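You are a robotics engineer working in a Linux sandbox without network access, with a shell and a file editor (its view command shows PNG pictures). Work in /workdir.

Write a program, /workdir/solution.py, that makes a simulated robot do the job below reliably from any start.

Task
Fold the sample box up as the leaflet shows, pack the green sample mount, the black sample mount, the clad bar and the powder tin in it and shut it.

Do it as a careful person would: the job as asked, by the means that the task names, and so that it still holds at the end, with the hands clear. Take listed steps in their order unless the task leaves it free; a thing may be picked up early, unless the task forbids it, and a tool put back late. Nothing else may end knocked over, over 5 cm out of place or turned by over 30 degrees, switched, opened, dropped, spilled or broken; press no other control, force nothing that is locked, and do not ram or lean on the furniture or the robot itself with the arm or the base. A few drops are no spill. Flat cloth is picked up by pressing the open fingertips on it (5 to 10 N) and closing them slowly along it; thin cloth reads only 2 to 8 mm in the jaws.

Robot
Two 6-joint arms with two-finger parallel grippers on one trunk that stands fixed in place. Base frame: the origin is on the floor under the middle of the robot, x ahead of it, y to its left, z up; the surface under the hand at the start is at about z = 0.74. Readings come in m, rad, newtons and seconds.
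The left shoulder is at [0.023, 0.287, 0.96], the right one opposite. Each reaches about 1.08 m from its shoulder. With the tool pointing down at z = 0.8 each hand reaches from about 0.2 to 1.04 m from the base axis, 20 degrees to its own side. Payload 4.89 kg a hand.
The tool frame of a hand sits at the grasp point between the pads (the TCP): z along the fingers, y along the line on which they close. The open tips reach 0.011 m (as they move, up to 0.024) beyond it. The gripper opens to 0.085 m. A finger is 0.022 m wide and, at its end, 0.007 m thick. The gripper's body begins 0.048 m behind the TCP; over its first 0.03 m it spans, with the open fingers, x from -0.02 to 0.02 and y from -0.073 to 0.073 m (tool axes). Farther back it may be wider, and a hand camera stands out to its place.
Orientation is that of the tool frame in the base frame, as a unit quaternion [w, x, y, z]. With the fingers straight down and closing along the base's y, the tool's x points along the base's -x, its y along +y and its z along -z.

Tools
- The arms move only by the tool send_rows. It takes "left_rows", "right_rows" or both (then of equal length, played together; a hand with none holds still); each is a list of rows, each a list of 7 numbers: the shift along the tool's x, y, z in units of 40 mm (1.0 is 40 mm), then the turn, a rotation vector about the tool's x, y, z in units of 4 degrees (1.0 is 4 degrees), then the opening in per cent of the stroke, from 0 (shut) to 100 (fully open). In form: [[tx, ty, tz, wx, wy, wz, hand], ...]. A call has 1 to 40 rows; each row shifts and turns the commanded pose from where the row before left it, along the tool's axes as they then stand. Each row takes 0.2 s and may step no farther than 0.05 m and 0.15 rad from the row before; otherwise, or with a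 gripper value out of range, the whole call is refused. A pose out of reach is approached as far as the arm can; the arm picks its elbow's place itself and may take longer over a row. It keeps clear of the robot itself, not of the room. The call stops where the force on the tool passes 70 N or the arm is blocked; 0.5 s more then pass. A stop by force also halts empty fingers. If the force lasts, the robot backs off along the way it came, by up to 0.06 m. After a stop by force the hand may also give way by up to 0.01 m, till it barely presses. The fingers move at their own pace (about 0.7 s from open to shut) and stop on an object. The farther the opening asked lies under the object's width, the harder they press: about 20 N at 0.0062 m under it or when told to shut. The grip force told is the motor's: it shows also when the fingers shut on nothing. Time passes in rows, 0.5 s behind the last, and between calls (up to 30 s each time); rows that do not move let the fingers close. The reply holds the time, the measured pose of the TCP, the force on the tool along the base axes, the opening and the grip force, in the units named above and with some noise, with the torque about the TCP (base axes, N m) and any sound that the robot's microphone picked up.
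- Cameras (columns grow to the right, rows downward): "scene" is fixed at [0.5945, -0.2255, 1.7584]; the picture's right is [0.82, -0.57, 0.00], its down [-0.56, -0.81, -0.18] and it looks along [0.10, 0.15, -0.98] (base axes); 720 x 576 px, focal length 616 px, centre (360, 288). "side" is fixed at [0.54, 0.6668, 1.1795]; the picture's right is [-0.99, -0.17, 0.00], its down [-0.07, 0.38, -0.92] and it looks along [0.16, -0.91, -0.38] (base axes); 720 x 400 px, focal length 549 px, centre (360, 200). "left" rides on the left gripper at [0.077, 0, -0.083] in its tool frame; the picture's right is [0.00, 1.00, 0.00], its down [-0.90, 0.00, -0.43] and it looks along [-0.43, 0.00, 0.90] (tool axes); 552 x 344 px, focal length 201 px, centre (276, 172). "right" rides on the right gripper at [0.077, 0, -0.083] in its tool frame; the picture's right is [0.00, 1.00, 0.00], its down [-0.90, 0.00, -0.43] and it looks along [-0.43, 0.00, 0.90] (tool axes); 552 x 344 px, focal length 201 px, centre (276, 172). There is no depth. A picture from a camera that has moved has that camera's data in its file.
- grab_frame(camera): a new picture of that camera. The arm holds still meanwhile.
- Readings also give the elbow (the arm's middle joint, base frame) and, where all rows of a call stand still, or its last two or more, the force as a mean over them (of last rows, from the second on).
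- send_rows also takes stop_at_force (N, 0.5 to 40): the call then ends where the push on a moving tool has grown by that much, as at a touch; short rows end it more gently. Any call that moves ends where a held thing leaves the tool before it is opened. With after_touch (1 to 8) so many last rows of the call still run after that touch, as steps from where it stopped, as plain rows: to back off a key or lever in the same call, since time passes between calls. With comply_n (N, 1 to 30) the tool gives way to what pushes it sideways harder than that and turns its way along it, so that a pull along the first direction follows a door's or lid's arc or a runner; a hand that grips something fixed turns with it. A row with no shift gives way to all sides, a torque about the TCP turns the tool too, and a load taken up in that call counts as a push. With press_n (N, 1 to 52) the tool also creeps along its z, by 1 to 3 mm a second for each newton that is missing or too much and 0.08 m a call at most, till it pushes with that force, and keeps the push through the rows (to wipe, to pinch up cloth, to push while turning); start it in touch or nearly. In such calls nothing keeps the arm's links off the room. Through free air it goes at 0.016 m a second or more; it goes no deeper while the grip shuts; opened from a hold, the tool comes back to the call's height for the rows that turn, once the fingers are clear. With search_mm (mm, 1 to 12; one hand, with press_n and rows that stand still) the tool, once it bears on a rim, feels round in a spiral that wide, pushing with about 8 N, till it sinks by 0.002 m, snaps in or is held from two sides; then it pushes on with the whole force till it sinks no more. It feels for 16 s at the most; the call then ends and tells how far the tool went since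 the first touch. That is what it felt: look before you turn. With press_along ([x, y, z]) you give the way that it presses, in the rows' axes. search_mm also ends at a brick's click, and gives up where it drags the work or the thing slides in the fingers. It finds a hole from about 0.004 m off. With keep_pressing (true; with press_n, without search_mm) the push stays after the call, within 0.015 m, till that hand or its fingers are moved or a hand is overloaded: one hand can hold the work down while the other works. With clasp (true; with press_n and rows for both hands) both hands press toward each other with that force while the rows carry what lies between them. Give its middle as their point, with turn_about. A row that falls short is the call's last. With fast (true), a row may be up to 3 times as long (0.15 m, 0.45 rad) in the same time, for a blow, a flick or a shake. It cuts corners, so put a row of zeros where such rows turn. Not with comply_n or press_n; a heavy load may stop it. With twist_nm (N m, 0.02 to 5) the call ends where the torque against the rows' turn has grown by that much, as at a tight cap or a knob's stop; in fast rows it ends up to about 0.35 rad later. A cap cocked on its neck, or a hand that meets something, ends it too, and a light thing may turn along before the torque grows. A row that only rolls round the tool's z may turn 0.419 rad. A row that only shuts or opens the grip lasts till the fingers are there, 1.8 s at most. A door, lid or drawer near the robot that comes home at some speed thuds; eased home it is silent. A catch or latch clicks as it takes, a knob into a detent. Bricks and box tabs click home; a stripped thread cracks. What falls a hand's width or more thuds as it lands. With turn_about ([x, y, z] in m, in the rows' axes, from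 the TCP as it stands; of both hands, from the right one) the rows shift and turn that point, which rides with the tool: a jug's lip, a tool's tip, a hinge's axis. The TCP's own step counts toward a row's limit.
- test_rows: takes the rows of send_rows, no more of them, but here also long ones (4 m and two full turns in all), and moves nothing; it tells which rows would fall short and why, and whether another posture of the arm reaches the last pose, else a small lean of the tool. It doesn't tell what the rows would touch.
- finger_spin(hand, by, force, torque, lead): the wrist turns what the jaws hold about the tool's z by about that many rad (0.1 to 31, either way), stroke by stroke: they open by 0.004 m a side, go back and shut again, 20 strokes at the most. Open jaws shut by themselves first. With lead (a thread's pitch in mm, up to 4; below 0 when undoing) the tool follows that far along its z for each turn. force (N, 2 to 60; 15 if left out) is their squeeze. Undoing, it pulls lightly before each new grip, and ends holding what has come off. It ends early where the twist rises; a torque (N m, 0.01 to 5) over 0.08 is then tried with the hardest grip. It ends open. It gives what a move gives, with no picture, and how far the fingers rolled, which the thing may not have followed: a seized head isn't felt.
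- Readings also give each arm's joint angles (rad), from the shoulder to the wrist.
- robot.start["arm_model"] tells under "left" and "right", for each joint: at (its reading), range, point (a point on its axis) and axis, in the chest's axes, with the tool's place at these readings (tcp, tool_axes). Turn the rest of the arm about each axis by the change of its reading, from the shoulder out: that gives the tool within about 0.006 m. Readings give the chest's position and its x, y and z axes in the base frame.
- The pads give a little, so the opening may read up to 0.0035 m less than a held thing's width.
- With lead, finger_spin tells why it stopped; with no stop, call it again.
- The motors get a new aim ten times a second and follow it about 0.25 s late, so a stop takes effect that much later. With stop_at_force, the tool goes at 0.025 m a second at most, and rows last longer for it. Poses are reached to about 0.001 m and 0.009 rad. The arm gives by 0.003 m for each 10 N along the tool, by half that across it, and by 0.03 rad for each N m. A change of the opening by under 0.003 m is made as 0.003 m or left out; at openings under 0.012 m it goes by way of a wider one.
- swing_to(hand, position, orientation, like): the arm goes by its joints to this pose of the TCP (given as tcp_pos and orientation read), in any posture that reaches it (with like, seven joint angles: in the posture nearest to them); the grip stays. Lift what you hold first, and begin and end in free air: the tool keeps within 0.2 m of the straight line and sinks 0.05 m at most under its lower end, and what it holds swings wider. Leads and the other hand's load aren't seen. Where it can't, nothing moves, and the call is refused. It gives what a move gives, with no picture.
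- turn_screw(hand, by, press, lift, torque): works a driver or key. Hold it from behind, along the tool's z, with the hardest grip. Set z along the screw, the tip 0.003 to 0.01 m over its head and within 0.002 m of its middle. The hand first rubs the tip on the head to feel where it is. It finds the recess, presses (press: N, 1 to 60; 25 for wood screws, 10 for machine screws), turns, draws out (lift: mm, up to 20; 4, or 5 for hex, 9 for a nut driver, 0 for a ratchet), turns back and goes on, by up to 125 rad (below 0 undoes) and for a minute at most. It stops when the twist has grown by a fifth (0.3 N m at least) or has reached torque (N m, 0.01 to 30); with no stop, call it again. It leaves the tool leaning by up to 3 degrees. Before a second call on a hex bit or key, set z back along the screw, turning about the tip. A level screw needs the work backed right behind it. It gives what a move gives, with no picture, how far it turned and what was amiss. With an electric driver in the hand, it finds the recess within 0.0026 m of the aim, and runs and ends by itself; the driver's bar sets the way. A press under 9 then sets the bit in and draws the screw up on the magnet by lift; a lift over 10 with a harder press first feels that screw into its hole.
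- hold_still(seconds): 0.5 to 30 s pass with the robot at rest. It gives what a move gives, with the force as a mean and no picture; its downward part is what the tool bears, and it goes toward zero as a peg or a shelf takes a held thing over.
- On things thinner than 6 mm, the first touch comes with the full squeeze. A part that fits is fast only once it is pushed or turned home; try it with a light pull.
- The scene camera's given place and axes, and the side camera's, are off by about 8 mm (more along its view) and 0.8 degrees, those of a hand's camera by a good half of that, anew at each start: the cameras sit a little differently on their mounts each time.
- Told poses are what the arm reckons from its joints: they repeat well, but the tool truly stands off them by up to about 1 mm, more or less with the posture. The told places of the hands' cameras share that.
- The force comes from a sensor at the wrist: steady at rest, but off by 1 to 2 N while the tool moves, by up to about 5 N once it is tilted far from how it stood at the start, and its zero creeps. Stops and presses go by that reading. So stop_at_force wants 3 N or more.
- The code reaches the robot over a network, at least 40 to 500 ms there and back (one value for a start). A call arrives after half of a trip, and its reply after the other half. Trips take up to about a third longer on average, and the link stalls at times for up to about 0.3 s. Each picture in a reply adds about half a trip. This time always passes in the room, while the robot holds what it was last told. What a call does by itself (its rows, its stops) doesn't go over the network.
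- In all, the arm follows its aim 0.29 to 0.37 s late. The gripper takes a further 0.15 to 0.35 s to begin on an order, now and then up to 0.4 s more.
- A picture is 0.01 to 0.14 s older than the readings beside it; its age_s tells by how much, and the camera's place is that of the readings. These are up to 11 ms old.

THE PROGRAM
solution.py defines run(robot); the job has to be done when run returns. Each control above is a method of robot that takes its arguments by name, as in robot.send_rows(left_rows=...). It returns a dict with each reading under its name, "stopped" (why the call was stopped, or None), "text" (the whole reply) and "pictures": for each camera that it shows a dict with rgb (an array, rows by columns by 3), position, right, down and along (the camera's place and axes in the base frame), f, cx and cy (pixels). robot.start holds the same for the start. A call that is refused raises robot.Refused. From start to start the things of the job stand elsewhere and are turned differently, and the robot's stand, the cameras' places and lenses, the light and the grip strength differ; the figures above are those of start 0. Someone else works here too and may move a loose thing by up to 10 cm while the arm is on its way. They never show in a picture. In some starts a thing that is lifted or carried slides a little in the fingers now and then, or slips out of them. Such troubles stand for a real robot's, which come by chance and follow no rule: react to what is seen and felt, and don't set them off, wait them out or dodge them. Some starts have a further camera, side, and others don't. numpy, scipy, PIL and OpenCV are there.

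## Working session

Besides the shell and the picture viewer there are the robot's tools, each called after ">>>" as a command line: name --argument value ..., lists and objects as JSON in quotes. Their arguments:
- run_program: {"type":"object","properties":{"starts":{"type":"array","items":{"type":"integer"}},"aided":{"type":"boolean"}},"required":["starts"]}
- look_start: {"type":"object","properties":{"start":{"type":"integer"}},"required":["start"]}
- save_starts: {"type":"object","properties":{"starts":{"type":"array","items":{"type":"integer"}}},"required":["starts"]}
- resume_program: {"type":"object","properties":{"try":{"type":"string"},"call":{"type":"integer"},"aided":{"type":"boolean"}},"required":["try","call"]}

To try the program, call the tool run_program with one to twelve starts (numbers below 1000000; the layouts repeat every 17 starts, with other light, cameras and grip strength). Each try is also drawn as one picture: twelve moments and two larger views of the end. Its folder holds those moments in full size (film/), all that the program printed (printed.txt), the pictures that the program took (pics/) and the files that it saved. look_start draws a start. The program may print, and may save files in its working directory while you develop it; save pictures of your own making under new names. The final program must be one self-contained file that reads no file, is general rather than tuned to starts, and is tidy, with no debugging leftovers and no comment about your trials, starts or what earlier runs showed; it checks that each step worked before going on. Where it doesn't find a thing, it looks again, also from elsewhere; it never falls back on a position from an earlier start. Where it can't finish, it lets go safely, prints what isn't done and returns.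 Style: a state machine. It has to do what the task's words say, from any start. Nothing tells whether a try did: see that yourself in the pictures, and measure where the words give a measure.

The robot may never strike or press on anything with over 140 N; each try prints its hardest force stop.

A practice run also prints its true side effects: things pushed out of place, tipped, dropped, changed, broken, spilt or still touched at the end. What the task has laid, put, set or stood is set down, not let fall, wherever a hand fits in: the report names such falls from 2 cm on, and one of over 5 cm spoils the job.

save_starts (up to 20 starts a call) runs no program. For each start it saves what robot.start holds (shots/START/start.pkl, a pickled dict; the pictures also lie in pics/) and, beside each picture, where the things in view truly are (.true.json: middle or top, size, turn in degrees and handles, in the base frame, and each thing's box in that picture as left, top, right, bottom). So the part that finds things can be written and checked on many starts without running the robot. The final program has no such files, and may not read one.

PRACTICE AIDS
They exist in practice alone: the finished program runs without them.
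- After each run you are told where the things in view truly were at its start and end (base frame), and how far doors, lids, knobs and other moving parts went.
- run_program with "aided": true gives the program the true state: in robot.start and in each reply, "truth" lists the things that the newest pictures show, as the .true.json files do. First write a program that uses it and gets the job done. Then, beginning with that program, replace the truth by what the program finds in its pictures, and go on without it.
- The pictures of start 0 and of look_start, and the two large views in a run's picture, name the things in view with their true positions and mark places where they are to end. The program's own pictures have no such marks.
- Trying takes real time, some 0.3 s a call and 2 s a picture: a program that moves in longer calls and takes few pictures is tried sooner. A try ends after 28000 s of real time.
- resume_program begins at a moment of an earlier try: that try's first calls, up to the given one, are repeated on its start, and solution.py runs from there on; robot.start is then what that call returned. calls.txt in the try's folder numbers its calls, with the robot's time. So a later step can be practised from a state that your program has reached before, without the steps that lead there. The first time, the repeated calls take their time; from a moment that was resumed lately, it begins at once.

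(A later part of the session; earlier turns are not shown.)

```bash
cd /workdir && cat src/30_vision*
```

```text
# ---------------------------------------------------------------- pictures

class View:
    """A picture with its camera. `error` is how the camera sits off its told place and axes."""

    def __init__(self, camera, picture, error, blockers=()):
        self.camera = camera
        self.rgb = np.asarray(picture["rgb"], np.float32)
        self.focal = picture["f"]
        self.centre = vec(picture["cx"], picture["cy"]) - 0.5
        self.told_eye = from_base(picture["position"])
        self.told_axes = Rotation.from_matrix(
            np.stack([picture["right"], picture["down"], picture["along"]], 1)).as_matrix()
        self.correct(error)
        self.covered = self.cover(blockers)
        self.wood = self.wood_colour()
        self.shades = (self.rgb / self.wood @ [[-0.5, 0.5, -0.3], [-0.5, 0.5, -0.3], [1, -1, 0]]).astype(np.float32)

    def wood_colour(self):
        colours = cv2.GaussianBlur(self.rgb, (0, 0), 1.0)[::3, ::3].reshape(-1, 3) + 1
        red, green, blue = colours.T
        warmth = np.log(red / blue)
        likely = (warmth > 0.15) & (warmth < 1.3) & (green > 0.6 * red) & (green < 1.1 * red) & (red > 50)
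        likely &= green ** 2 < 1.35 * red * blue
        if likely.sum() < 100:
            return vec(170, 130, 90)
        return np.median(colours[likely & (warmth > np.percentile(warmth[likely], 90) - 0.2)], 0)

    def cover(self, balls):
        """1 where one of the robot's balls is in the picture."""
        rows, columns = np.mgrid[:self.rgb.shape[0]:4, :self.rgb.shape[1]:4] + 1.5
        rays = unit(self.rays(np.stack([columns, rows], -1)))
        covered = np.zeros(rows.shape, np.float32)
        for *middle, radius in balls:
            offset = middle - self.eye
            if offset @ offset > radius ** 2:
                covered[rays @ offset > np.sqrt(offset @ offset - radius ** 2)] = 1
        return cv2.resize(covered, self.rgb.shape[1::-1])

    def rays(self, pixels):
        flat = (pixels - self.centre) / self.focal
        return np.concatenate([flat, np.ones_like(flat[..., :1])], -1) @ self.axes.T

    def correct(self, error):
        self.eye = self.told_eye + self.told_axes @ error[:3]
        self.axes = self.told_axes @ Rotation.from_rotvec(np.radians(error[3:6])).as_matrix()

    def pixels(self, points):
        local = (points - self.eye) @ self.axes
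        return self.centre + self.focal * local[..., :2] / np.maximum(local[..., 2:], 1.0)

    def shows(self, points, margin=3):
        """Which points lie in the picture and are not behind the robot."""
        pixels = self.pixels(points)
        seen = ((pixels > margin) & (pixels < vec(*self.rgb.shape[1::-1]) - 1 - margin)).all(-1)
        return seen & (self.sample(self.covered, pixels) < 0.5)

    @staticmethod
    def sample(image, pixels):
        count = pixels.size // 2
        grid = np.zeros((count // 1024 + 1, 1024, 2), np.float32)
        grid.reshape(-1, 2)[:count] = pixels.reshape(-1, 2)
        values = cv2.remap(image, grid, None, cv2.INTER_LINEAR, borderMode=cv2.BORDER_REPLICATE)
        return values.reshape(-1, *image.shape[2:])[:count].reshape(pixels.shape[:-1] + image.shape[2:])

    def at(self, image, points):
        return self.sample(image, self.pixels(points))

    @cached_property
    def colours(self):
        """How much each pixel is of each colour, from 0 to 1, judged against the wood."""
        soft = cv2.GaussianBlur(self.rgb, (0, 0), 0.7)
        red, green, blue = np.log((soft + 3) / (self.wood + 3)).astype(np.float32).transpose(2, 0, 1)
        cool = ramp(blue - red, 0.1, 0.3)
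        dark = 1 - ramp(np.exp(green), 0.36, 0.54)
        found = {"blue": ramp(blue - red, 0.55, 0.8) * ramp(blue - green, 0.32, 0.46),
                 "green": ramp(2 * green - red - blue, -0.03, 0.06) * ramp(green - red, 0.17, 0.25),
                 "yellow": ramp(green - blue, 0.25, 0.45) * ramp(red - blue, 0.25, 0.45)}
        found["grey"] = np.maximum(cool, dark) * (1 - found["blue"]) * (1 - found["green"])
        found["wood"] = (1 - ramp(np.abs(blue - red), 0.15, 0.35)) * (1 - found["green"]) * (1 - dark)
        found["light"] = np.exp(green)
        return found

    def drops(self, kinds, pixels, normals, offsets):
        """How steeply each kind of shade falls at these offsets along the normals."""
        along = normals[:, ::-1] * (1, -1)
        line = pixels[:, None] + normals[:, None] * offsets[None, :, None]
        falls = sum(self.sample(self.shades, line - 0.9 * normals[:, None] + s * along[:, None])
                    - self.sample(self.shades, line + 0.9 * normals[:, None] + s * along[:, None])
                    for s in (-1.2, 0, 1.2)) / 3
        return falls[np.arange(len(kinds)), :, kinds]


WHITE_ENDS, WHITE_BEGINS, DARK_ENDS = range(3)
Edges = namedtuple("Edges", "view index face kind pixel normal")


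def expected_edges(view, place, folds):
    """The edges that the card's rims should make in the view. A cut shows as a dark band."""
    middles, axes = folded_rims(place, folds)
    sight = view.eye - middles
    distance = np.linalg.norm(sight, axis=1)
    facing = np.einsum("ni,ni->n", axes[:, :, 2], sight) / distance
    along, out = (np.einsum("nij,nj->ni", axes, way) for way in (RIM_ALONG, RIM_OUT))
    band = RIM_CUT & (CARD * np.einsum("ni,ni->n", out, sight) / distance ** 2 * view.focal > 1.6)
    own = whiteness(np.sign(facing) * axes[:, 2, 2])
    parts = []
    for face in (np.sign(facing) * CARD / 2, -np.sign(facing) * CARD / 2):
        points = middles + axes[:, :, 2] * face[:, None]
        pixels = view.pixels(points)
        tangents = view.pixels(points + along) - pixels + 1e-9
        normals = unit(tangents)[:, ::-1] * (1, -1) * np.maximum(view.focal / distance, 1)[:, None]
        outward = out - axes[:, :, 2] * (np.sign(facing) * band)[:, None] * 5
        normals *= np.sign(np.einsum("ni,ni->n", normals, view.pixels(points + outward / 5) - pixels))[:, None]
        beyond = card_between(place, folds, view.eye, view.eye + view.rays(pixels + 2.5 * normals) * 3000.0)
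        if not parts:
            step = own - np.where(band | RIM_SLOT, 0, beyond)
            kind = np.where(step > 0, WHITE_ENDS, WHITE_BEGINS)
            keep = (np.abs(facing) > 0.12) & ((step > 0.45) | (step < -0.45) & RIM_CUT)
        else:
            kind = np.where(beyond > 0.6, WHITE_BEGINS, DARK_ENDS)
            keep = band & (middles[:, 2] > 10)
        keep &= view.shows(points) & (np.linalg.norm(tangents, axis=1) * distance > 0.35 * view.focal)
        keep[keep] = card_between(place, folds, view.eye, (points + (points - middles + out) / 5)[keep]) == 0
        parts.append([np.flatnonzero(keep), face[keep], kind[keep], pixels[keep], normals[keep]])
    return Edges(view, *map(np.concatenate, zip(*parts)))


def find_edges(expected, reach):
    """Of the expected edges those that the picture shows nearby, each where it is."""
    view, index, face, kind, pixels, normals = expected
    offsets = np.arange(-reach - 0.5, reach + 0.6, 0.5)
    drop = view.drops(kind, pixels, normals, offsets)
    best = 1 + np.argmax((drop * (1 - 0.4 * (offsets / reach) ** 2))[:, 1:-1], 1)
    a, b, c = (drop[np.arange(len(best)), best + k] for k in (-1, 0, 1))
    shift = offsets[best] + 0.25 * np.clip((c - a) / np.maximum(2 * b - a - c, 1e-6), -2, 2)
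    found = pixels + normals * shift[:, None]
    return Edges(view, *(values[b > 0.08] for values in (index, face, kind, found, normals)))


def edge_misses(edges, place, folds):
    """By how many pixels (close up: mm) the modelled rims miss the edges found."""
    points, axes = folded_rims(place, folds)
    return np.concatenate([
        np.einsum("ni,ni->n", e.normal / (e.normal ** 2).sum(1)[:, None], e.pixel - e.view.pixels(
            points[e.index] + axes[e.index, :, 2] * e.face[:, None])) for e in edges])


def settle(misses, values, prior, spread, scale, robust=True):
    """Robust least squares under a Gaussian prior: the values, and how well each is known."""
    for _ in range(4):
        base = misses(values)
        slopes = np.stack([(misses(values + 0.02 * e) - base) / 0.02 for e in np.eye(len(values))], 1)
        weights = 1 / (1 + robust * (base / scale) ** 2) ** 2 / scale ** 2
        normal = (slopes.T * weights) @ slopes + np.diag(1 / spread ** 2)
        values = values - np.linalg.solve(
            normal, (slopes.T * weights) @ base + (values - prior) / spread ** 2)
    return values, np.sqrt(np.diag(np.linalg.inv(normal)))


Fit = namedtuple("Fit", "place folds match doubt")


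def fit_box(views, place, folds, loose=(), reaches=(8, 4, 2.5)):
    """Fits the box's place and its loose folds to the views. `match` is the share of rim found."""
    def unpack(values):
        return Place(*values[:3]), {**folds, **dict(zip(loose, values[3:]))}

    values = prior = vec(*place, *[folds[name] for name in loose])
    spread = vec(30, 30, 10, *[4.0] * len(loose))
    for reach in reaches:
        expected = [expected_edges(view, *unpack(values)) for view in views]
        edges = [find_edges(e, reach) for e in expected]
        values, doubt = settle(lambda v: edge_misses(edges, *unpack(v)), values, prior, spread,
                               reach / 3)
    hits = np.abs(edge_misses(edges, *unpack(values))) < 1.3
    return Fit(*unpack(values), hits.sum() / max(60, sum(len(e.index) for e in expected)), doubt[:3].max())


def calibrate(views, places):
    """From views of the flat blank: its place, how each camera sits off, and the worst match.

    The blank is first found in each view by itself. The cameras' errors are then what makes
    these findings agree, given that the arms tell their poses a little off, too.
    """
    cameras = sorted({view.camera for view in views})
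    spreads = {camera: vec(8, 8, 16, 0.8, 0.8, 0.8) if camera == "scene" else vec(3, 3, 5, 0.5, 0.5, 0.5)
               for camera in cameras}
    seen_from, matches = [], []
    for view, place in zip(views, places):
        def misses(error):
            view.correct(error)
            return edge_misses([edges], place, FLAT)

        error = np.zeros(6)
        for reach in (12, 8, 5, 2.5):
            view.correct(error)
            expected = expected_edges(view, place, FLAT)
            edges = find_edges(expected, reach)
            error, _ = settle(misses, error, np.zeros(6), 3 * spreads[view.camera], reach / 3)
        matches.append((np.abs(misses(error)) < 1.0).sum() / max(60, len(expected.index)))
        seen_from.append((place.from_table(view.eye), place.axes.T @ view.axes))

    def disagreement(values):
        out = []
        for view, (eye, axes) in zip(views, seen_from):
            view.correct(values[3:].reshape(-1, 6)[cameras.index(view.camera)])
            box = Place(*values[:3])
            tilt = view.axes @ (box.axes @ axes).T
            shift = box.origin - view.eye + tilt @ box.axes @ eye
            out += [shift / 0.6, np.degrees(Rotation.from_matrix(tilt).as_rotvec()) / 0.2]
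        return np.concatenate(out)

    prior = vec(*places[0], *np.zeros(6 * len(cameras)))
    spread = np.concatenate([(30, 30, 10)] + [spreads[camera] for camera in cameras])
    values, _ = settle(disagreement, prior, prior, spread, 1.0, robust=False)
    sound = min(matches) > 0.6 and np.abs(disagreement(values)).max() < 4 \
        and np.abs((values - prior) / spread).max() < 4.5
    return Place(*values[:3]), dict(zip(cameras, values[3:].reshape(-1, 6))), sound


def table_grid(step, z, x=(250, 1300), y=(-800, 500)):
    xs, ys = np.arange(*x, step, dtype=float), np.arange(*y, step, dtype=float)
    return np.stack(np.broadcast_arrays(xs[:, None], ys[None], z), -1)


def spots_round(middle, reach, step):
    return table_grid(step, 0, *[(c - reach, c + reach + step / 2) for c in middle[:2]]).reshape(-1, 3)


def folded_outlines(place, folds):
    return [PANELS[name].outline @ axes.T + shift
            for name, (axes, shift) in panel_frames(place, folds).items()]


def fill(shape, outlines):
    mask = np.zeros(shape, np.uint8)
    for outline in outlines:
        cv2.fillPoly(mask, [np.round(outline * 8).astype(np.int32)], 1, shift=3)
    return mask


def search_box(view, folds, near=None, within=150, yaws=None):
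    """Looks for the box's white shape on the table, all over or near a known place."""
    step, half = 4.0, 330.0
    if near is None:
        grid = table_grid(step, CARD, (300 - half, 1100 + half), (-650 - half, 350 + half))
    else:
        grid = table_grid(step, CARD, *[(c - within - half, c + within + half) for c in near[:2]])
    white = (2 * view.at(view.colours["grey"] * ramp(view.colours["light"], 0.5, 0.8), grid) - 1) \
        * view.shows(grid)
    best, found = 0.3, None
    for yaw in np.arange(0, 360, 3.0) if yaws is None else yaws:
        place = Place(*(near or (0, 0))[:2], yaw)
        outlines = [view.eye + (o - view.eye) * ((view.eye[2] - CARD) / (view.eye[2] - o[:, 2:]))
                    for o in folded_outlines(place, folds)]
        shape = fill((int(2 * half / step),) * 2, [((o - place.origin + half) / step)[:, 1::-1] for o in outlines])
        ring = np.ones((7, 7), np.uint8)
        inner, outer = shape - cv2.erode(shape, ring), cv2.dilate(shape, ring) - shape
        pattern = inner / inner.sum() / 3 + shape / shape.sum() / 6 - outer / outer.sum() / 2
        scores = cv2.matchTemplate(white.astype(np.float32), pattern.astype(np.float32), cv2.TM_CCORR)
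        if scores.max() > best:
            best = scores.max()
            x, y, _ = grid[np.unravel_index(scores.argmax(), scores.shape)] + half
            found = Place(x, y, wrap(yaw))
    return found


def scan_fold(views, place, folds, name):
    """The angle of one fold at which the modelled rims meet the most edges and miss the fewest."""
    def score(angle):
        total, trial = 0.0, {**folds, name: angle}
        for view in views:
            expected = expected_edges(view, place, trial)
            misses = edge_misses([find_edges(expected, 3)], place, trial)
            total += (1 - ramp(np.abs(misses), 1, 3)).sum() - 0.4 * len(expected.index)
        return total - 0.02 * abs(angle - folds[name])

    step = 3 if name in ("back wall", "lid") else 5
    low, high = -45 if name.endswith("ear") else -2, 105 if name == "flap" else 96
    return float(max(np.arange(low + (folds[name] - low) % step, high, step), key=score))


def best(fits):
    return max(fits, key=lambda fit: fit.match)


def fit_folds(views, place, folds, loose):
    """Fits the box with its loose folds where a scan finds them or, if that is clearly better, as given."""
    given, scanned = fit_box(views, place, folds, loose), dict(folds)
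    if given.match > 0.5:
        place = given.place
    for name in loose:
        scanned[name] = scan_fold(views, place, scanned, name)
    found = fit_box(views, place, scanned, loose) if loose else given
    return given if given.match > found.match + 0.02 else found


# ---------------------------------------------------------------- the table

class Area:
    """A part of the table top, which tells how far points are from it."""

    STEP = 3.0
    GRID = table_grid(STEP, 0, (250, 1300), (-900, 500))

    def __init__(self, mask):
        self.distances = self.STEP * cv2.distanceTransform(1 - mask.astype(np.uint8), cv2.DIST_L2, 5)

    @classmethod
    def within(cls, outlines):
        return cls(fill(cls.GRID.shape[:2], [((o - cls.GRID[0, 0]) / cls.STEP)[:, 1::-1] for o in outlines]))

    def distance(self, points):
        return View.sample(self.distances, ((points - self.GRID[0, 0]) / self.STEP)[..., 1::-1])


def opened(mask, width):
    return cv2.morphologyEx(mask.astype(np.uint8), cv2.MORPH_OPEN, np.ones((width, width), np.uint8)) > 0


Table = namedtuple("Table", "front wall line")


def find_table(view, box):
    """How far the wood reaches to the front and to the wall, and the yellow line left of the box."""
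    grid = Area.GRID
    seen = view.shows(grid)
    wood = opened((view.at(view.colours["wood"], grid) > 0.5) & seen, 9)
    rows, columns = np.flatnonzero(wood.sum(1) > 25), np.flatnonzero(wood.sum(0) > 25)
    if not len(rows) or not len(columns):
        return None
    yellow = (view.at(view.colours["yellow"], grid) > 0.5) & seen & (grid[..., 1] > box.y)
    line = np.flatnonzero(yellow[rows[0]:rows[0] + 130].sum(0) > 20)
    return Table(grid[rows[0], 0, 0], grid[0, columns[0], 1], grid[0, line[0], 1] if len(line) else np.inf)


def find_clutter(view, table, box, folds, items):
    """Where things that are no part of the job stand, or hide the table."""
    grid = Area.GRID
    ours = [view.pixels(o) for o in folded_outlines(box, folds)]
    ours += [cv2.convexHull(view.pixels(item_points(name, place, 4)).astype(np.float32))[:, 0]
             for name, place in items.items()]
    ours = cv2.dilate(fill(view.rgb.shape[:2], ours), np.ones((5, 5), np.uint8)).astype(np.float32)
    bare = view.at(view.colours["wood"] + ours, grid) > 0.5
    return Area(opened(~bare & view.shows(grid) & (grid[..., 0] > table.front), 8))


# ---------------------------------------------------------------- the things to pack

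Item = namedtuple("Item", "length width height mirror colour bright_middle slot")
ITEMS = {
    "green sample mount": Item(40, 40, 20, 0, "green", True, (-24, 34)),
    "black sample mount": Item(40, 40, 20, 0, "grey", True, (30, 34)),
    "clad bar": Item(60, 28, 18, 0, "grey", False, (32, -33)),
    "powder tin": Item(47, 47, 24, 16, "blue", True, (-23, -33)),
}


def item_rim(item, yaw):
    """Points round the item's footprint, about its middle, and the outward normals there."""
    if item.length == item.width:
        normals = np.array([heading(angle) for angle in range(0, 360, 15)])
        return normals * item.width / 2, normals
    rim = [(s * X * item.length / 2 + t * Y * item.width, s * X)
           for s in (1, -1) for t in np.linspace(-0.35, 0.35, 5)]
    rim += [(s * Y * item.width / 2 + t * X * item.length, s * Y)
            for s in (1, -1) for t in np.linspace(-0.42, 0.42, 8)]
    return np.array(rim).transpose(1, 0, 2) @ turn(Z, yaw).T


def item_points(name, place, margin=0.0):
    """Points on the side of an item, at its foot, half way up and at its top."""
    rim, normals = item_rim(ITEMS[name], place.yaw)
    return np.vstack([place.origin + rim + margin * normals + Z * ITEMS[name].height * t for t in (0, 0.5, 1)])


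class ItemFinder:
    """Finds the items in a view: on wood by their colours, and on card, which is grey too, by outline."""

    def __init__(self, view, box, folds):
        self.view, self.box, self.folds, colours = view, box, folds, view.colours
        card = fill(view.rgb.shape[:2], [view.pixels(o) for o in folded_outlines(box, folds)])
        self.card = cv2.dilate(card, np.ones((5, 5), np.uint8)).astype(np.float32)
        self.thing = np.clip(colours["grey"] * (1 - self.card) + colours["green"] + colours["blue"], 0, 1)
        self.light = np.log(colours["light"])
        self.lively = ramp(np.abs(self.light - cv2.blur(self.light, (7, 7))), 0.02, 0.08)

    def shows(self, name, place):
        """Whether the item's top would be in plain sight there."""
        rim, normals = item_rim(ITEMS[name], place.yaw)
        return self.in_sight(place.origin + rim + 4 * normals + Z * ITEMS[name].height).all()

    def in_sight(self, points):
        return self.view.shows(points) & (card_between(self.box, self.folds, self.view.eye, points) == 0)

    def scores(self, item, middles, yaw):
        """How well the item would fit the picture at each of these places."""
        view = self.view
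        rim, normals = item_rim(item, yaw)
        top = middles[:, None] + rim + Z * item.height
        facing = np.einsum("mnk,nk->mn", view.eye - top, normals) > 0
        edge = top - Z * (item.height - item.mirror) * facing[..., None]
        seen = view.shows(edge)
        share = seen / np.maximum(seen.sum(1, keepdims=True), 0.75 * len(rim))
        contrast = sum(view.at(self.thing, edge - gap * normals) - view.at(self.thing, edge + gap * normals)
                       for gap in (2, 4.5)) / 2
        across = np.array([view.at(self.light, edge + gap * normals) for gap in (-3, -1.5, 0, 1.5, 3)])
        steps = ramp(np.abs(across[2:] - across[:-2]), 0.04, 0.13)
        outline = 0.8 * steps.max(0) + 0.2 * steps[1]
        face = middles[:, None] + rim[::2] * 0.45 + Z * item.height
        on_card = (view.at(self.card, edge).mean(1) > 0.2) * ramp(view.at(self.lively, face).mean(1), 0.1, 0.3)
        weakest = np.sort(np.where(seen, contrast, 0.5), 1)[:, :6].mean(1)
        shape = np.maximum(0.75 * (contrast * share).sum(1) + 0.25 * weakest,
                           on_card * ramp((outline * share).sum(1), 0.55, 1.0))
        own = view.at(view.colours[item.colour], top - 3.5 * normals).mean(1)
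        middle = view.at(view.colours["light"], middles[:, None] + rim[::4] / 5 + Z * item.height).mean(1)
        bright = ramp(middle, 0.85, 1.15)
        return np.minimum(own / 0.6, 1) * shape * (0.7 + 0.3 * bright if item.bright_middle else 1 - 0.1 * bright)

    def best(self, item, middles, yaws):
        scores = np.array([self.scores(item, middles, yaw) for yaw in yaws])
        i, j = np.unravel_index(scores.argmax(), scores.shape)
        return middles[j], yaws[i], scores[i, j]

    def locate(self, name, spots):
        """The best place for the item near any of the spots, and its score."""
        item = ITEMS[name]
        is_round = item.length == item.width
        middle, yaw, score = self.best(item, spots, [0] if is_round else np.arange(0, 180, 10.0))
        for step in (1.5, 0.5):
            middle, yaw, score = self.best(item, spots_round(middle, 3 * step, step),
                                           [0] if is_round else yaw + 2 * step * np.arange(-3, 4))
        return Place(middle[0], middle[1], yaw), score

    def near(self, name, place):
        """Where the item is, if it is about where it was taken to be."""
        found, score = self.locate(name, spots_round(place, 9, 3))
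        return found if score > 0.42 else None

    def search(self, names, spots):
        """Those of the items that stand at any of the spots, no two of them in one."""
        view, ring = self.view, np.array([heading(angle) for angle in range(0, 360, 45)])
        spots = spots[self.in_sight(spots + 18 * Z)]
        spots = spots[view.at(self.thing + self.card * self.lively, spots[:, None] + 13 * ring + 20 * Z).mean(1) > 0.35]
        spots = spots[view.at(self.thing, spots[:, None] + 50 * ring + 10 * Z).mean(1) < 0.6]
        found = {}
        while len(spots):
            located = {name: self.locate(name, spots) for name in names if name not in found}
            located = {name: fit for name, fit in located.items() if fit[1] > 0.48}
            if not located:
                break
            name = max(located, key=lambda n: located[n][1] + (ITEMS[n].colour != "grey"))
            found[name] = located[name][0]
            spots = spots[np.linalg.norm(spots - found[name].origin, axis=1) > 30]
        return found
```

```bash
cd /workdir && cat src/40_robot* src/45_plans*
```

```text
# ---------------------------------------------------------------- the robot

HANDS = ("left", "right")
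OTHER = {"left": "right", "right": "left"}
SIDE = {"left": 1, "right": -1}
STROKE = 85.3
BACK_EDGE = (-11, 0, 0)
Pose = namedtuple("Pose", "point axes opening step", defaults=(0.0, 40.0))
TABLE = Place(0, 0, 0)


class Trouble(Exception):
    """A step did not go as it should."""


def tip_length(opening):
    """How far the fingertips reach beyond the TCP."""
    return float(np.sqrt(57.5 ** 2 - (opening / 2 - 5.7) ** 2) - 33)


def down(camera, lean=0.0, toward=None):
    """Tool axes with the fingers down, the camera on this heading and the wrist leaning."""
    x = heading(camera)
    return turn(np.cross(Z, heading(camera if toward is None else toward)), lean) \
        @ np.stack([x, np.cross(-Z, x), -Z], 1)


def tip_pose(place, point, axes, opening=0.0, edge=(0, 0, 0)):
    """The pose that brings the fingertips (or one edge of them) to a point, in a place's axes."""
    axes = place.axes @ axes
    return Pose(place.to_table(point) - axes @ (vec(*edge) + Z * tip_length(opening)), axes, opening)


def raised(pose, by):
    return pose._replace(point=pose.point + Z * by)


def slow(step, *poses):
    return [pose._replace(step=step) for pose in poses]


def gripper_balls(pose):
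    """Balls (x, y, z, radius) that roughly fill the gripper and its camera."""
    tip, half = tip_length(pose.opening), pose.opening / 2
    balls = [(77, 0, -90, 24), (0, 0, -85, 36), (0, 0, -115, 40), (0, 0, -155, 40)]
    for s in (1, -1):
        balls += [(x, s * (half + 3.5), tip - z, 6.5) for x in (5, -5) for z in (6, 15)]
        balls += [(0, s * (half + 5), tip - 28, 13)]
        balls += [(0, s * ((half + 11) * (1 - t) + (46 + half / 5) * t), (tip - 44) * (1 - t) - 62 * t, 18)
                  for t in (0, 0.33, 0.67, 1)]
    balls = np.array(balls)
    return np.c_[pose.point + balls[:, :3] @ pose.axes.T, balls[:, 3]]


class Arm:
    """The kinematics of one arm, to tell what it reaches and where its links then are."""

    JOINTS = [0, 1, 3, 4, 5, 6]

    def __init__(self, start, hand):
        model = start["arm_model"][hand]
        chest = from_base(start["chest position"])
        self.zero, self.limits, points, self.ways = (
            np.array(model[key])[self.JOINTS] for key in ("at", "range", "point", "axis"))
        self.points = chest + 1000 * points
        self.tool = Pose(chest + 1000 * np.array(model["tcp"]),
                         Rotation.from_matrix(np.array(model["tool_axes"]).T).as_matrix())

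    def chain(self, angles):
        """The tool's place and axes at these joint angles, and each joint's place and axis."""
        axes, shift, points, ways = np.eye(3), np.zeros(3), [], []
        for point, way, angle in zip(self.points, self.ways, np.degrees(angles - self.zero)):
            points.append(axes @ point + shift)
            ways.append(axes @ way)
            joint = turn(ways[-1], angle)
            axes, shift = joint @ axes, joint @ (shift - points[-1]) + points[-1]
        return axes @ self.tool.point + shift, axes @ self.tool.axes, np.array(points), np.array(ways)

    def solve(self, pose):
        """Joint angles for the pose with the elbow well bent, or None."""
        angles = self.zero
        for _ in range(30):
            point, axes, points, ways = self.chain(angles)
            miss = np.r_[pose.point - point, 300 * Rotation.from_matrix(pose.axes @ axes.T).as_rotvec()]
            if np.abs(miss).max() < 0.5:
                return angles if angles[2] > 0.3 else None
            slopes = np.vstack([np.cross(ways, point - points).T, 300 * ways.T])
            change = slopes.T @ np.linalg.solve(slopes @ slopes.T + 10 * np.eye(6), miss)
            angles = np.clip(angles + change / max(1, np.abs(change).max() / 0.4),
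                             self.limits[:, 0] + 0.1, self.limits[:, 1] - 0.1)
        return None

    def within_reach(self, pose):
        """The pose, drawn back toward the shoulder as far as it takes to reach it."""
        back = unit((self.points[0] - pose.point) * (1, 1, 0))
        drawn = (pose._replace(point=pose.point + back * by) for by in range(0, 160, 20))
        return next((near for near in drawn if self.solve(near) is not None), pose)

    def balls(self, angles):
        """Balls that roughly fill the links."""
        point, axes, joints, _ = self.chain(angles)
        across, wrist = unit(joints[1] - joints[0]), point - 242 * axes[:, 2]
        links = [(joints[1], joints[2] + 131 * across, 58), (joints[2] + 131 * across, joints[2], 58),
                 (joints[2], joints[3], 44), (joints[3] - 15 * across, joints[4], 42),
                 (joints[4] + 30 * unit(joints[4] - wrist), wrist, 42),
                 (wrist - 25 * axes[:, 2], point - 170 * axes[:, 2], 42)]
        return np.array([(*(a + (b - a) * t), radius) for a, b, radius in links
                         for t in np.linspace(0, 1, int(np.linalg.norm(b - a) / 35) + 2)])


class Hands:
    """Moves the two hands through poses given in table coordinates."""

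    GIVE = vec(0.2, 0.2, 0.4)  # mm per newton along the tool's axes

    def __init__(self, robot):
        self.robot = robot
        self.reply = robot.start
        self.arms = {hand: Arm(robot.start, hand) for hand in HANDS}
        self.aim = {hand: self.measured(hand) for hand in HANDS}
        self.clicks = 0

    def measured(self, hand):
        w, *xyz = self.reply[hand + "_orientation"]
        return Pose(from_base(self.reply[hand + "_tcp_pos"]), Rotation.from_quat([*xyz, w]).as_matrix(),
                    min(self.opening(hand), STROKE))

    def opening(self, hand):
        return max(0.0, 1000 * self.reply[hand + "_opening"])

    def force(self, hand):
        return np.array(self.reply[hand + "_contact_force"])

    def tip(self, hand, edge=(0, 0, 0)):
        pose = self.measured(hand)
        return pose.point + pose.axes @ (vec(*edge) + Z * tip_length(pose.opening))

    def balls(self, hand):
        angles = np.array(self.reply[hand + "_joint angles"])[Arm.JOINTS]
        return np.vstack([self.arms[hand].balls(angles), gripper_balls(self.measured(hand))])

    def take_aim(self, hand, loaded=True):
        """Reckons the arm's aim anew from where the tool is and what pushes it."""
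        point, axes, *_ = self.measured(hand)
        if loaded:
            point = point - axes @ (self.GIVE * (axes.T @ self.force(hand)))
        self.aim[hand] = Pose(point, axes, self.aim[hand].opening)

    def listen(self, reply):
        self.clicks += sum(line.count("click") for line in reply["text"].split("\n") if "heard" in line)
        return reply

    def picture(self, camera):
        return self.listen(self.robot.grab_frame(camera=camera))["pictures"][camera]

    def wait(self, seconds):
        self.reply = self.listen(self.robot.hold_still(seconds=seconds))

    def row_poses(self, ways):
        """Cuts the ways into rows; hands that move together keep step from pose to pose."""
        now, rows = {hand: self.aim[hand] for hand in ways}, []
        for k in range(max(map(len, ways.values()))):
            goal = {hand: way[min(k, len(way) - 1)] for hand, way in ways.items()}
            twist = {h: Rotation.from_matrix(now[h].axes.T @ goal[h].axes).as_rotvec() for h in ways}
            count = int(np.ceil(max(max(np.linalg.norm(goal[h].point - now[h].point) / goal[h].step,
                                        np.linalg.norm(twist[h]) / 0.13, 1) for h in ways) - 1e-6))
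            for t in np.arange(1, count + 1) / count:
                rows.append({h: Pose(now[h].point + t * (goal[h].point - now[h].point),
                                     now[h].axes @ Rotation.from_rotvec(t * twist[h]).as_matrix(),
                                     now[h].opening + t * (goal[h].opening - now[h].opening))
                             for h in ways})
            now = goal
        return rows

    def row(self, hand, pose):
        last, self.aim[hand] = self.aim[hand], pose
        twist = Rotation.from_matrix(last.axes.T @ pose.axes).as_rotvec()
        return [*map(float, last.axes.T @ (pose.point - last.point) / 40),
                *map(float, np.degrees(twist) / 4), float(np.clip(100 * pose.opening / STROKE, 0, 100))]

    def move_both(self, ways, **options):
        """Plays the ways. Tells "touch" or "loss" (of a held thing) if that ended the move."""
        rows = self.row_poses(ways)
        for first in range(0, len(rows), 40):
            steps = {hand + "_rows": [self.row(hand, row[hand]) for row in rows[first:first + 40]] for hand in ways}
            self.reply = self.listen(self.robot.send_rows(**steps, **options))
            stop = self.reply["stopped"]
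            meant = {hand: self.aim[hand].point for hand in ways}
            if stop or "press_n" in options:
                for hand in ways:
                    self.take_aim(hand)
            if stop and "left the tool" in stop:
                return "loss"
            if stop and "changed" in stop and "stop_at_force" in options:
                return "touch"
            if stop:
                raise Trouble(stop)
            for hand in ways:
                if "press_n" not in options and np.linalg.norm(self.measured(hand).point - meant[hand]) > 35:
                    self.take_aim(hand)
                    raise Trouble(f"the {hand} hand fell short")
        return None

    def move(self, hand, *poses, **options):
        return self.move_both({hand: poses}, **options)

    def insist(self, ways):
        """Moves on where the card only slid along open fingers."""
        for _ in range(4):
            if self.move_both(ways) is None:
                return

    def shift(self, hand, by, step=40.0, **options):
        pose = self.aim[hand]
        return self.move(hand, pose._replace(point=pose.point + by, step=step), **options)

    def feel(self, hand, by, force=4.0):
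        """Moves gently until something is touched; tells whether it was."""
        return self.shift(hand, by, 3.0, stop_at_force=force) == "touch"

    def lower(self, **goals):
        """Brings the hands down gently through what should be free air."""
        if self.move_both({hand: slow(5, goal) for hand, goal in goals.items()}, stop_at_force=7):
            raise Trouble("the fingers came down on something")

    def grip(self, hand, opening, rows=4):
        self.insist({hand: [self.aim[hand]._replace(opening=opening)] * rows})

    def press(self, hand, force, shift=(0, 0, 0)):
        """Presses straight down, and keeps pressing until the hand is moved."""
        pose = self.aim[hand]
        self.move(hand, *[pose._replace(point=pose.point + shift)] * 6, press_n=force, keep_pressing=True,
                  press_along=[float(v) for v in pose.axes.T @ -Z])

    def travel_way(self, hand, goal, height):
        """Up, across with the fingertips at least this high, and down to the goal."""
        start, end = (self.arms[hand].within_reach(raised(pose, max(0, height + 6 - gripper_balls(pose)[4:, 2].min())))
                      for pose in (self.aim[hand]._replace(step=40.0), goal._replace(step=40.0)))
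        middle = Pose((start.point + end.point) / 2, down(180), end.opening)
        if Rotation.from_matrix(start.axes.T @ end.axes).magnitude() > 2.0:
            return [start, middle, end, goal]
        return [start, end, end, goal]

    def travel(self, height, **goals):
        self.move_both({hand: self.travel_way(hand, goal, height) for hand, goal in goals.items()})
        for hand in goals:
            if np.linalg.norm(self.measured(hand).point - self.aim[hand].point) > 2.5:
                self.take_aim(hand, loaded=False)
                self.move(hand, goals[hand])


# ---------------------------------------------------------------- planning

PIVOT = vec(30, 0, 0)
WORK_SPACE = np.array([(-200, -165, 0), (325, -165, 0), (325, 165, 0), (-200, 165, 0)], float)
CARRY_HEIGHT = 49.0
Grasp = namedtuple("Grasp", "hand width camera lean")


def stations(table):
    """Where the box is worked on: with its front over the table's edge, and with its lid in reach."""
    x, y = np.clip(600, table.front + 100, table.front + 125), min(-150, table.line - 170)
    return Place(x, y, 5), Place(min(x, 600), y, 5)


def between(start, end, count):
    """Places that take the blank from one place to another, turning it about its pivot."""
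    a, b = start.to_table(PIVOT), end.to_table(PIVOT)
    return [about_pivot(a + t * (b - a), start.yaw + t * wrap(end.yaw - start.yaw))
            for t in np.arange(1, count + 1) / count]


def about_pivot(point, yaw):
    return Place(*(point - turn(Z, yaw) @ PIVOT)[:2], wrap(yaw))


def strokes(start, goal):
    """The places between strokes. A wide turn is made on the spot, with the lid going round the right."""
    twist = (goal.yaw - start.yaw + 150) % 360 - 150
    if abs(twist) <= 45:
        return [goal]
    spot, count = goal.to_table(PIVOT) - 25 * Y, int(np.ceil(abs(twist) / 55))
    there = int(np.linalg.norm(start.to_table(PIVOT) - spot) < 50)
    return [about_pivot(spot, start.yaw + twist * k / count) for k in range(there, count)] + [goal]


def drag_grips(start, goal, table, arms):
    """Where and how each hand presses on the flat blank to drag it.

    A large panel rubs on the table far from the finger and is hard to turn, so the ears come first.
    """
    halfway = between(start, goal, 2)[0].yaw
    axes = {hand: down(90 * s - halfway, 15, 145 * s - halfway) for hand, s in SIDE.items()}
    ears = np.array([(95 * e, 111 * s, 0) for e in (1, -1) for s in (1, -1)], float)
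    paths = np.array([place.to_table(ears) for place in [start] + between(start, goal, 4)])
    ears = [ears[k] for k in np.argsort(paths[..., 1].mean(0)) if paths[:, k, 0].min() > table.front + 45]
    if len(ears) > 1:
        grips = {"left": (ears[-1], axes["left"]), "right": (ears[0], axes["right"])}
        angles = [arms[hand].solve(tip_pose(place, *grips[hand])) for hand in HANDS for place in (start, goal)]
        if all(a is not None and a[2] > 0.7 for a in angles):
            return grips
    return {hand: (PIVOT + heading(90 * s - halfway) * 105, axes[hand]) for hand, s in SIDE.items()}


def room_needed(box, folds, goals, works):
    """The part of the table that the blank sweeps on its way and that the fingers need round it."""
    places = [box]
    for goal in goals:
        places += between(places[-1], goal, 12)
    return Area.within([outline for place in places for outline in folded_outlines(place, folds)]
                       + [place.to_table(WORK_SPACE) for place in works])


def carried(pose, start, end):
    """The pose, moved along with something that goes from one place to another."""
    return pose._replace(point=end.to_table(start.from_table(pose.point)),
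                         axes=end.axes @ start.axes.T @ pose.axes)


def grasp_pose(grasp, place, lift=0.0, spread=0.0):
    """The hand at an item, the lowest edge of its fingertips just over the item's foot."""
    axes = down(grasp.camera, grasp.lean)
    pose = tip_pose(place, Z * (3.5 + 11 * abs(sin(grasp.lean)) + lift), axes, grasp.width)
    return pose._replace(opening=min(grasp.width + spread, STROKE))


def grasps(name, leans):
    """Ways to take an item; the camera's heading counts from the item's own."""
    item = ITEMS[name]
    if item.length == item.width:
        ways = [(item.width, camera) for camera in range(0, 360, 15)]
    else:
        ways = [(item.width, 0), (item.width, 180), (item.length, 90), (item.length, 270)]
    return [Grasp(hand, width, camera, lean) for hand in HANDS for width, camera in ways for lean in leans]


class Surroundings:
    """What a hand has to keep clear of while it moves one item."""

    def __init__(self, arms, table, clutter, box, folds, others):
        self.arms, self.table, self.clutter = arms, table, clutter
        rims = folded_rims(box, folds)[0]
        self.points = np.vstack([rims[rims[:, 2] > 5], [(0, 0, -500)]]
                                + [item_points(name, place) for name, place in others.items()])

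    def hand_room(self, pose):
        """The gripper's least distance from anything. Clutter, its height unknown, counts less higher up."""
        balls = gripper_balls(pose)
        middles, radii = balls[:, :3], balls[:, 3]
        things = np.linalg.norm(middles[:, None] - self.points, axis=2).min(1)
        clutter = self.clutter.distance(middles) + 0.6 * np.maximum(middles[:, 2] - radii - 25, 0)
        return (np.minimum(things, clutter) - radii).min()

    def arm_fits(self, hand, pose):
        """Whether the arm reaches the pose without winding up its wrist or nearing the wall."""
        angles = self.arms[hand].solve(pose) if abs(wrap(bearing(pose.axes[:, 0]))) > 55 else None
        if angles is None:
            return False
        balls = np.vstack([self.arms[hand].balls(angles), gripper_balls(pose)])
        return (balls[:, 1] - balls[:, 3]).min() > self.table.wall + 15

    def choose(self, options, least=1.0):
        """Of (choice, hand, poses, cost), the roomiest and cheapest choice that the arm can do."""
        rooms = [min(self.hand_room(pose) for pose in poses) for _, _, poses, _ in options]
        for k in np.argsort([cost - min(room, 20) for (*_, cost), room in zip(options, rooms)]):
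            choice, hand, poses, _ = options[k]
            if rooms[k] > least and all(self.arm_fits(hand, pose) for pose in poses):
                return choice
        return None


def grasp_cost(grasp, place, box):
    """Upright grasps across the narrow way, by the hand on that side, come first."""
    across = SIDE[grasp.hand] * (place.y - box.y) < -60
    return abs(grasp.lean) / 4 + grasp.width / 10 + 25 * across \
        + abs(wrap(place.yaw + grasp.camera - 180)) / 40
```

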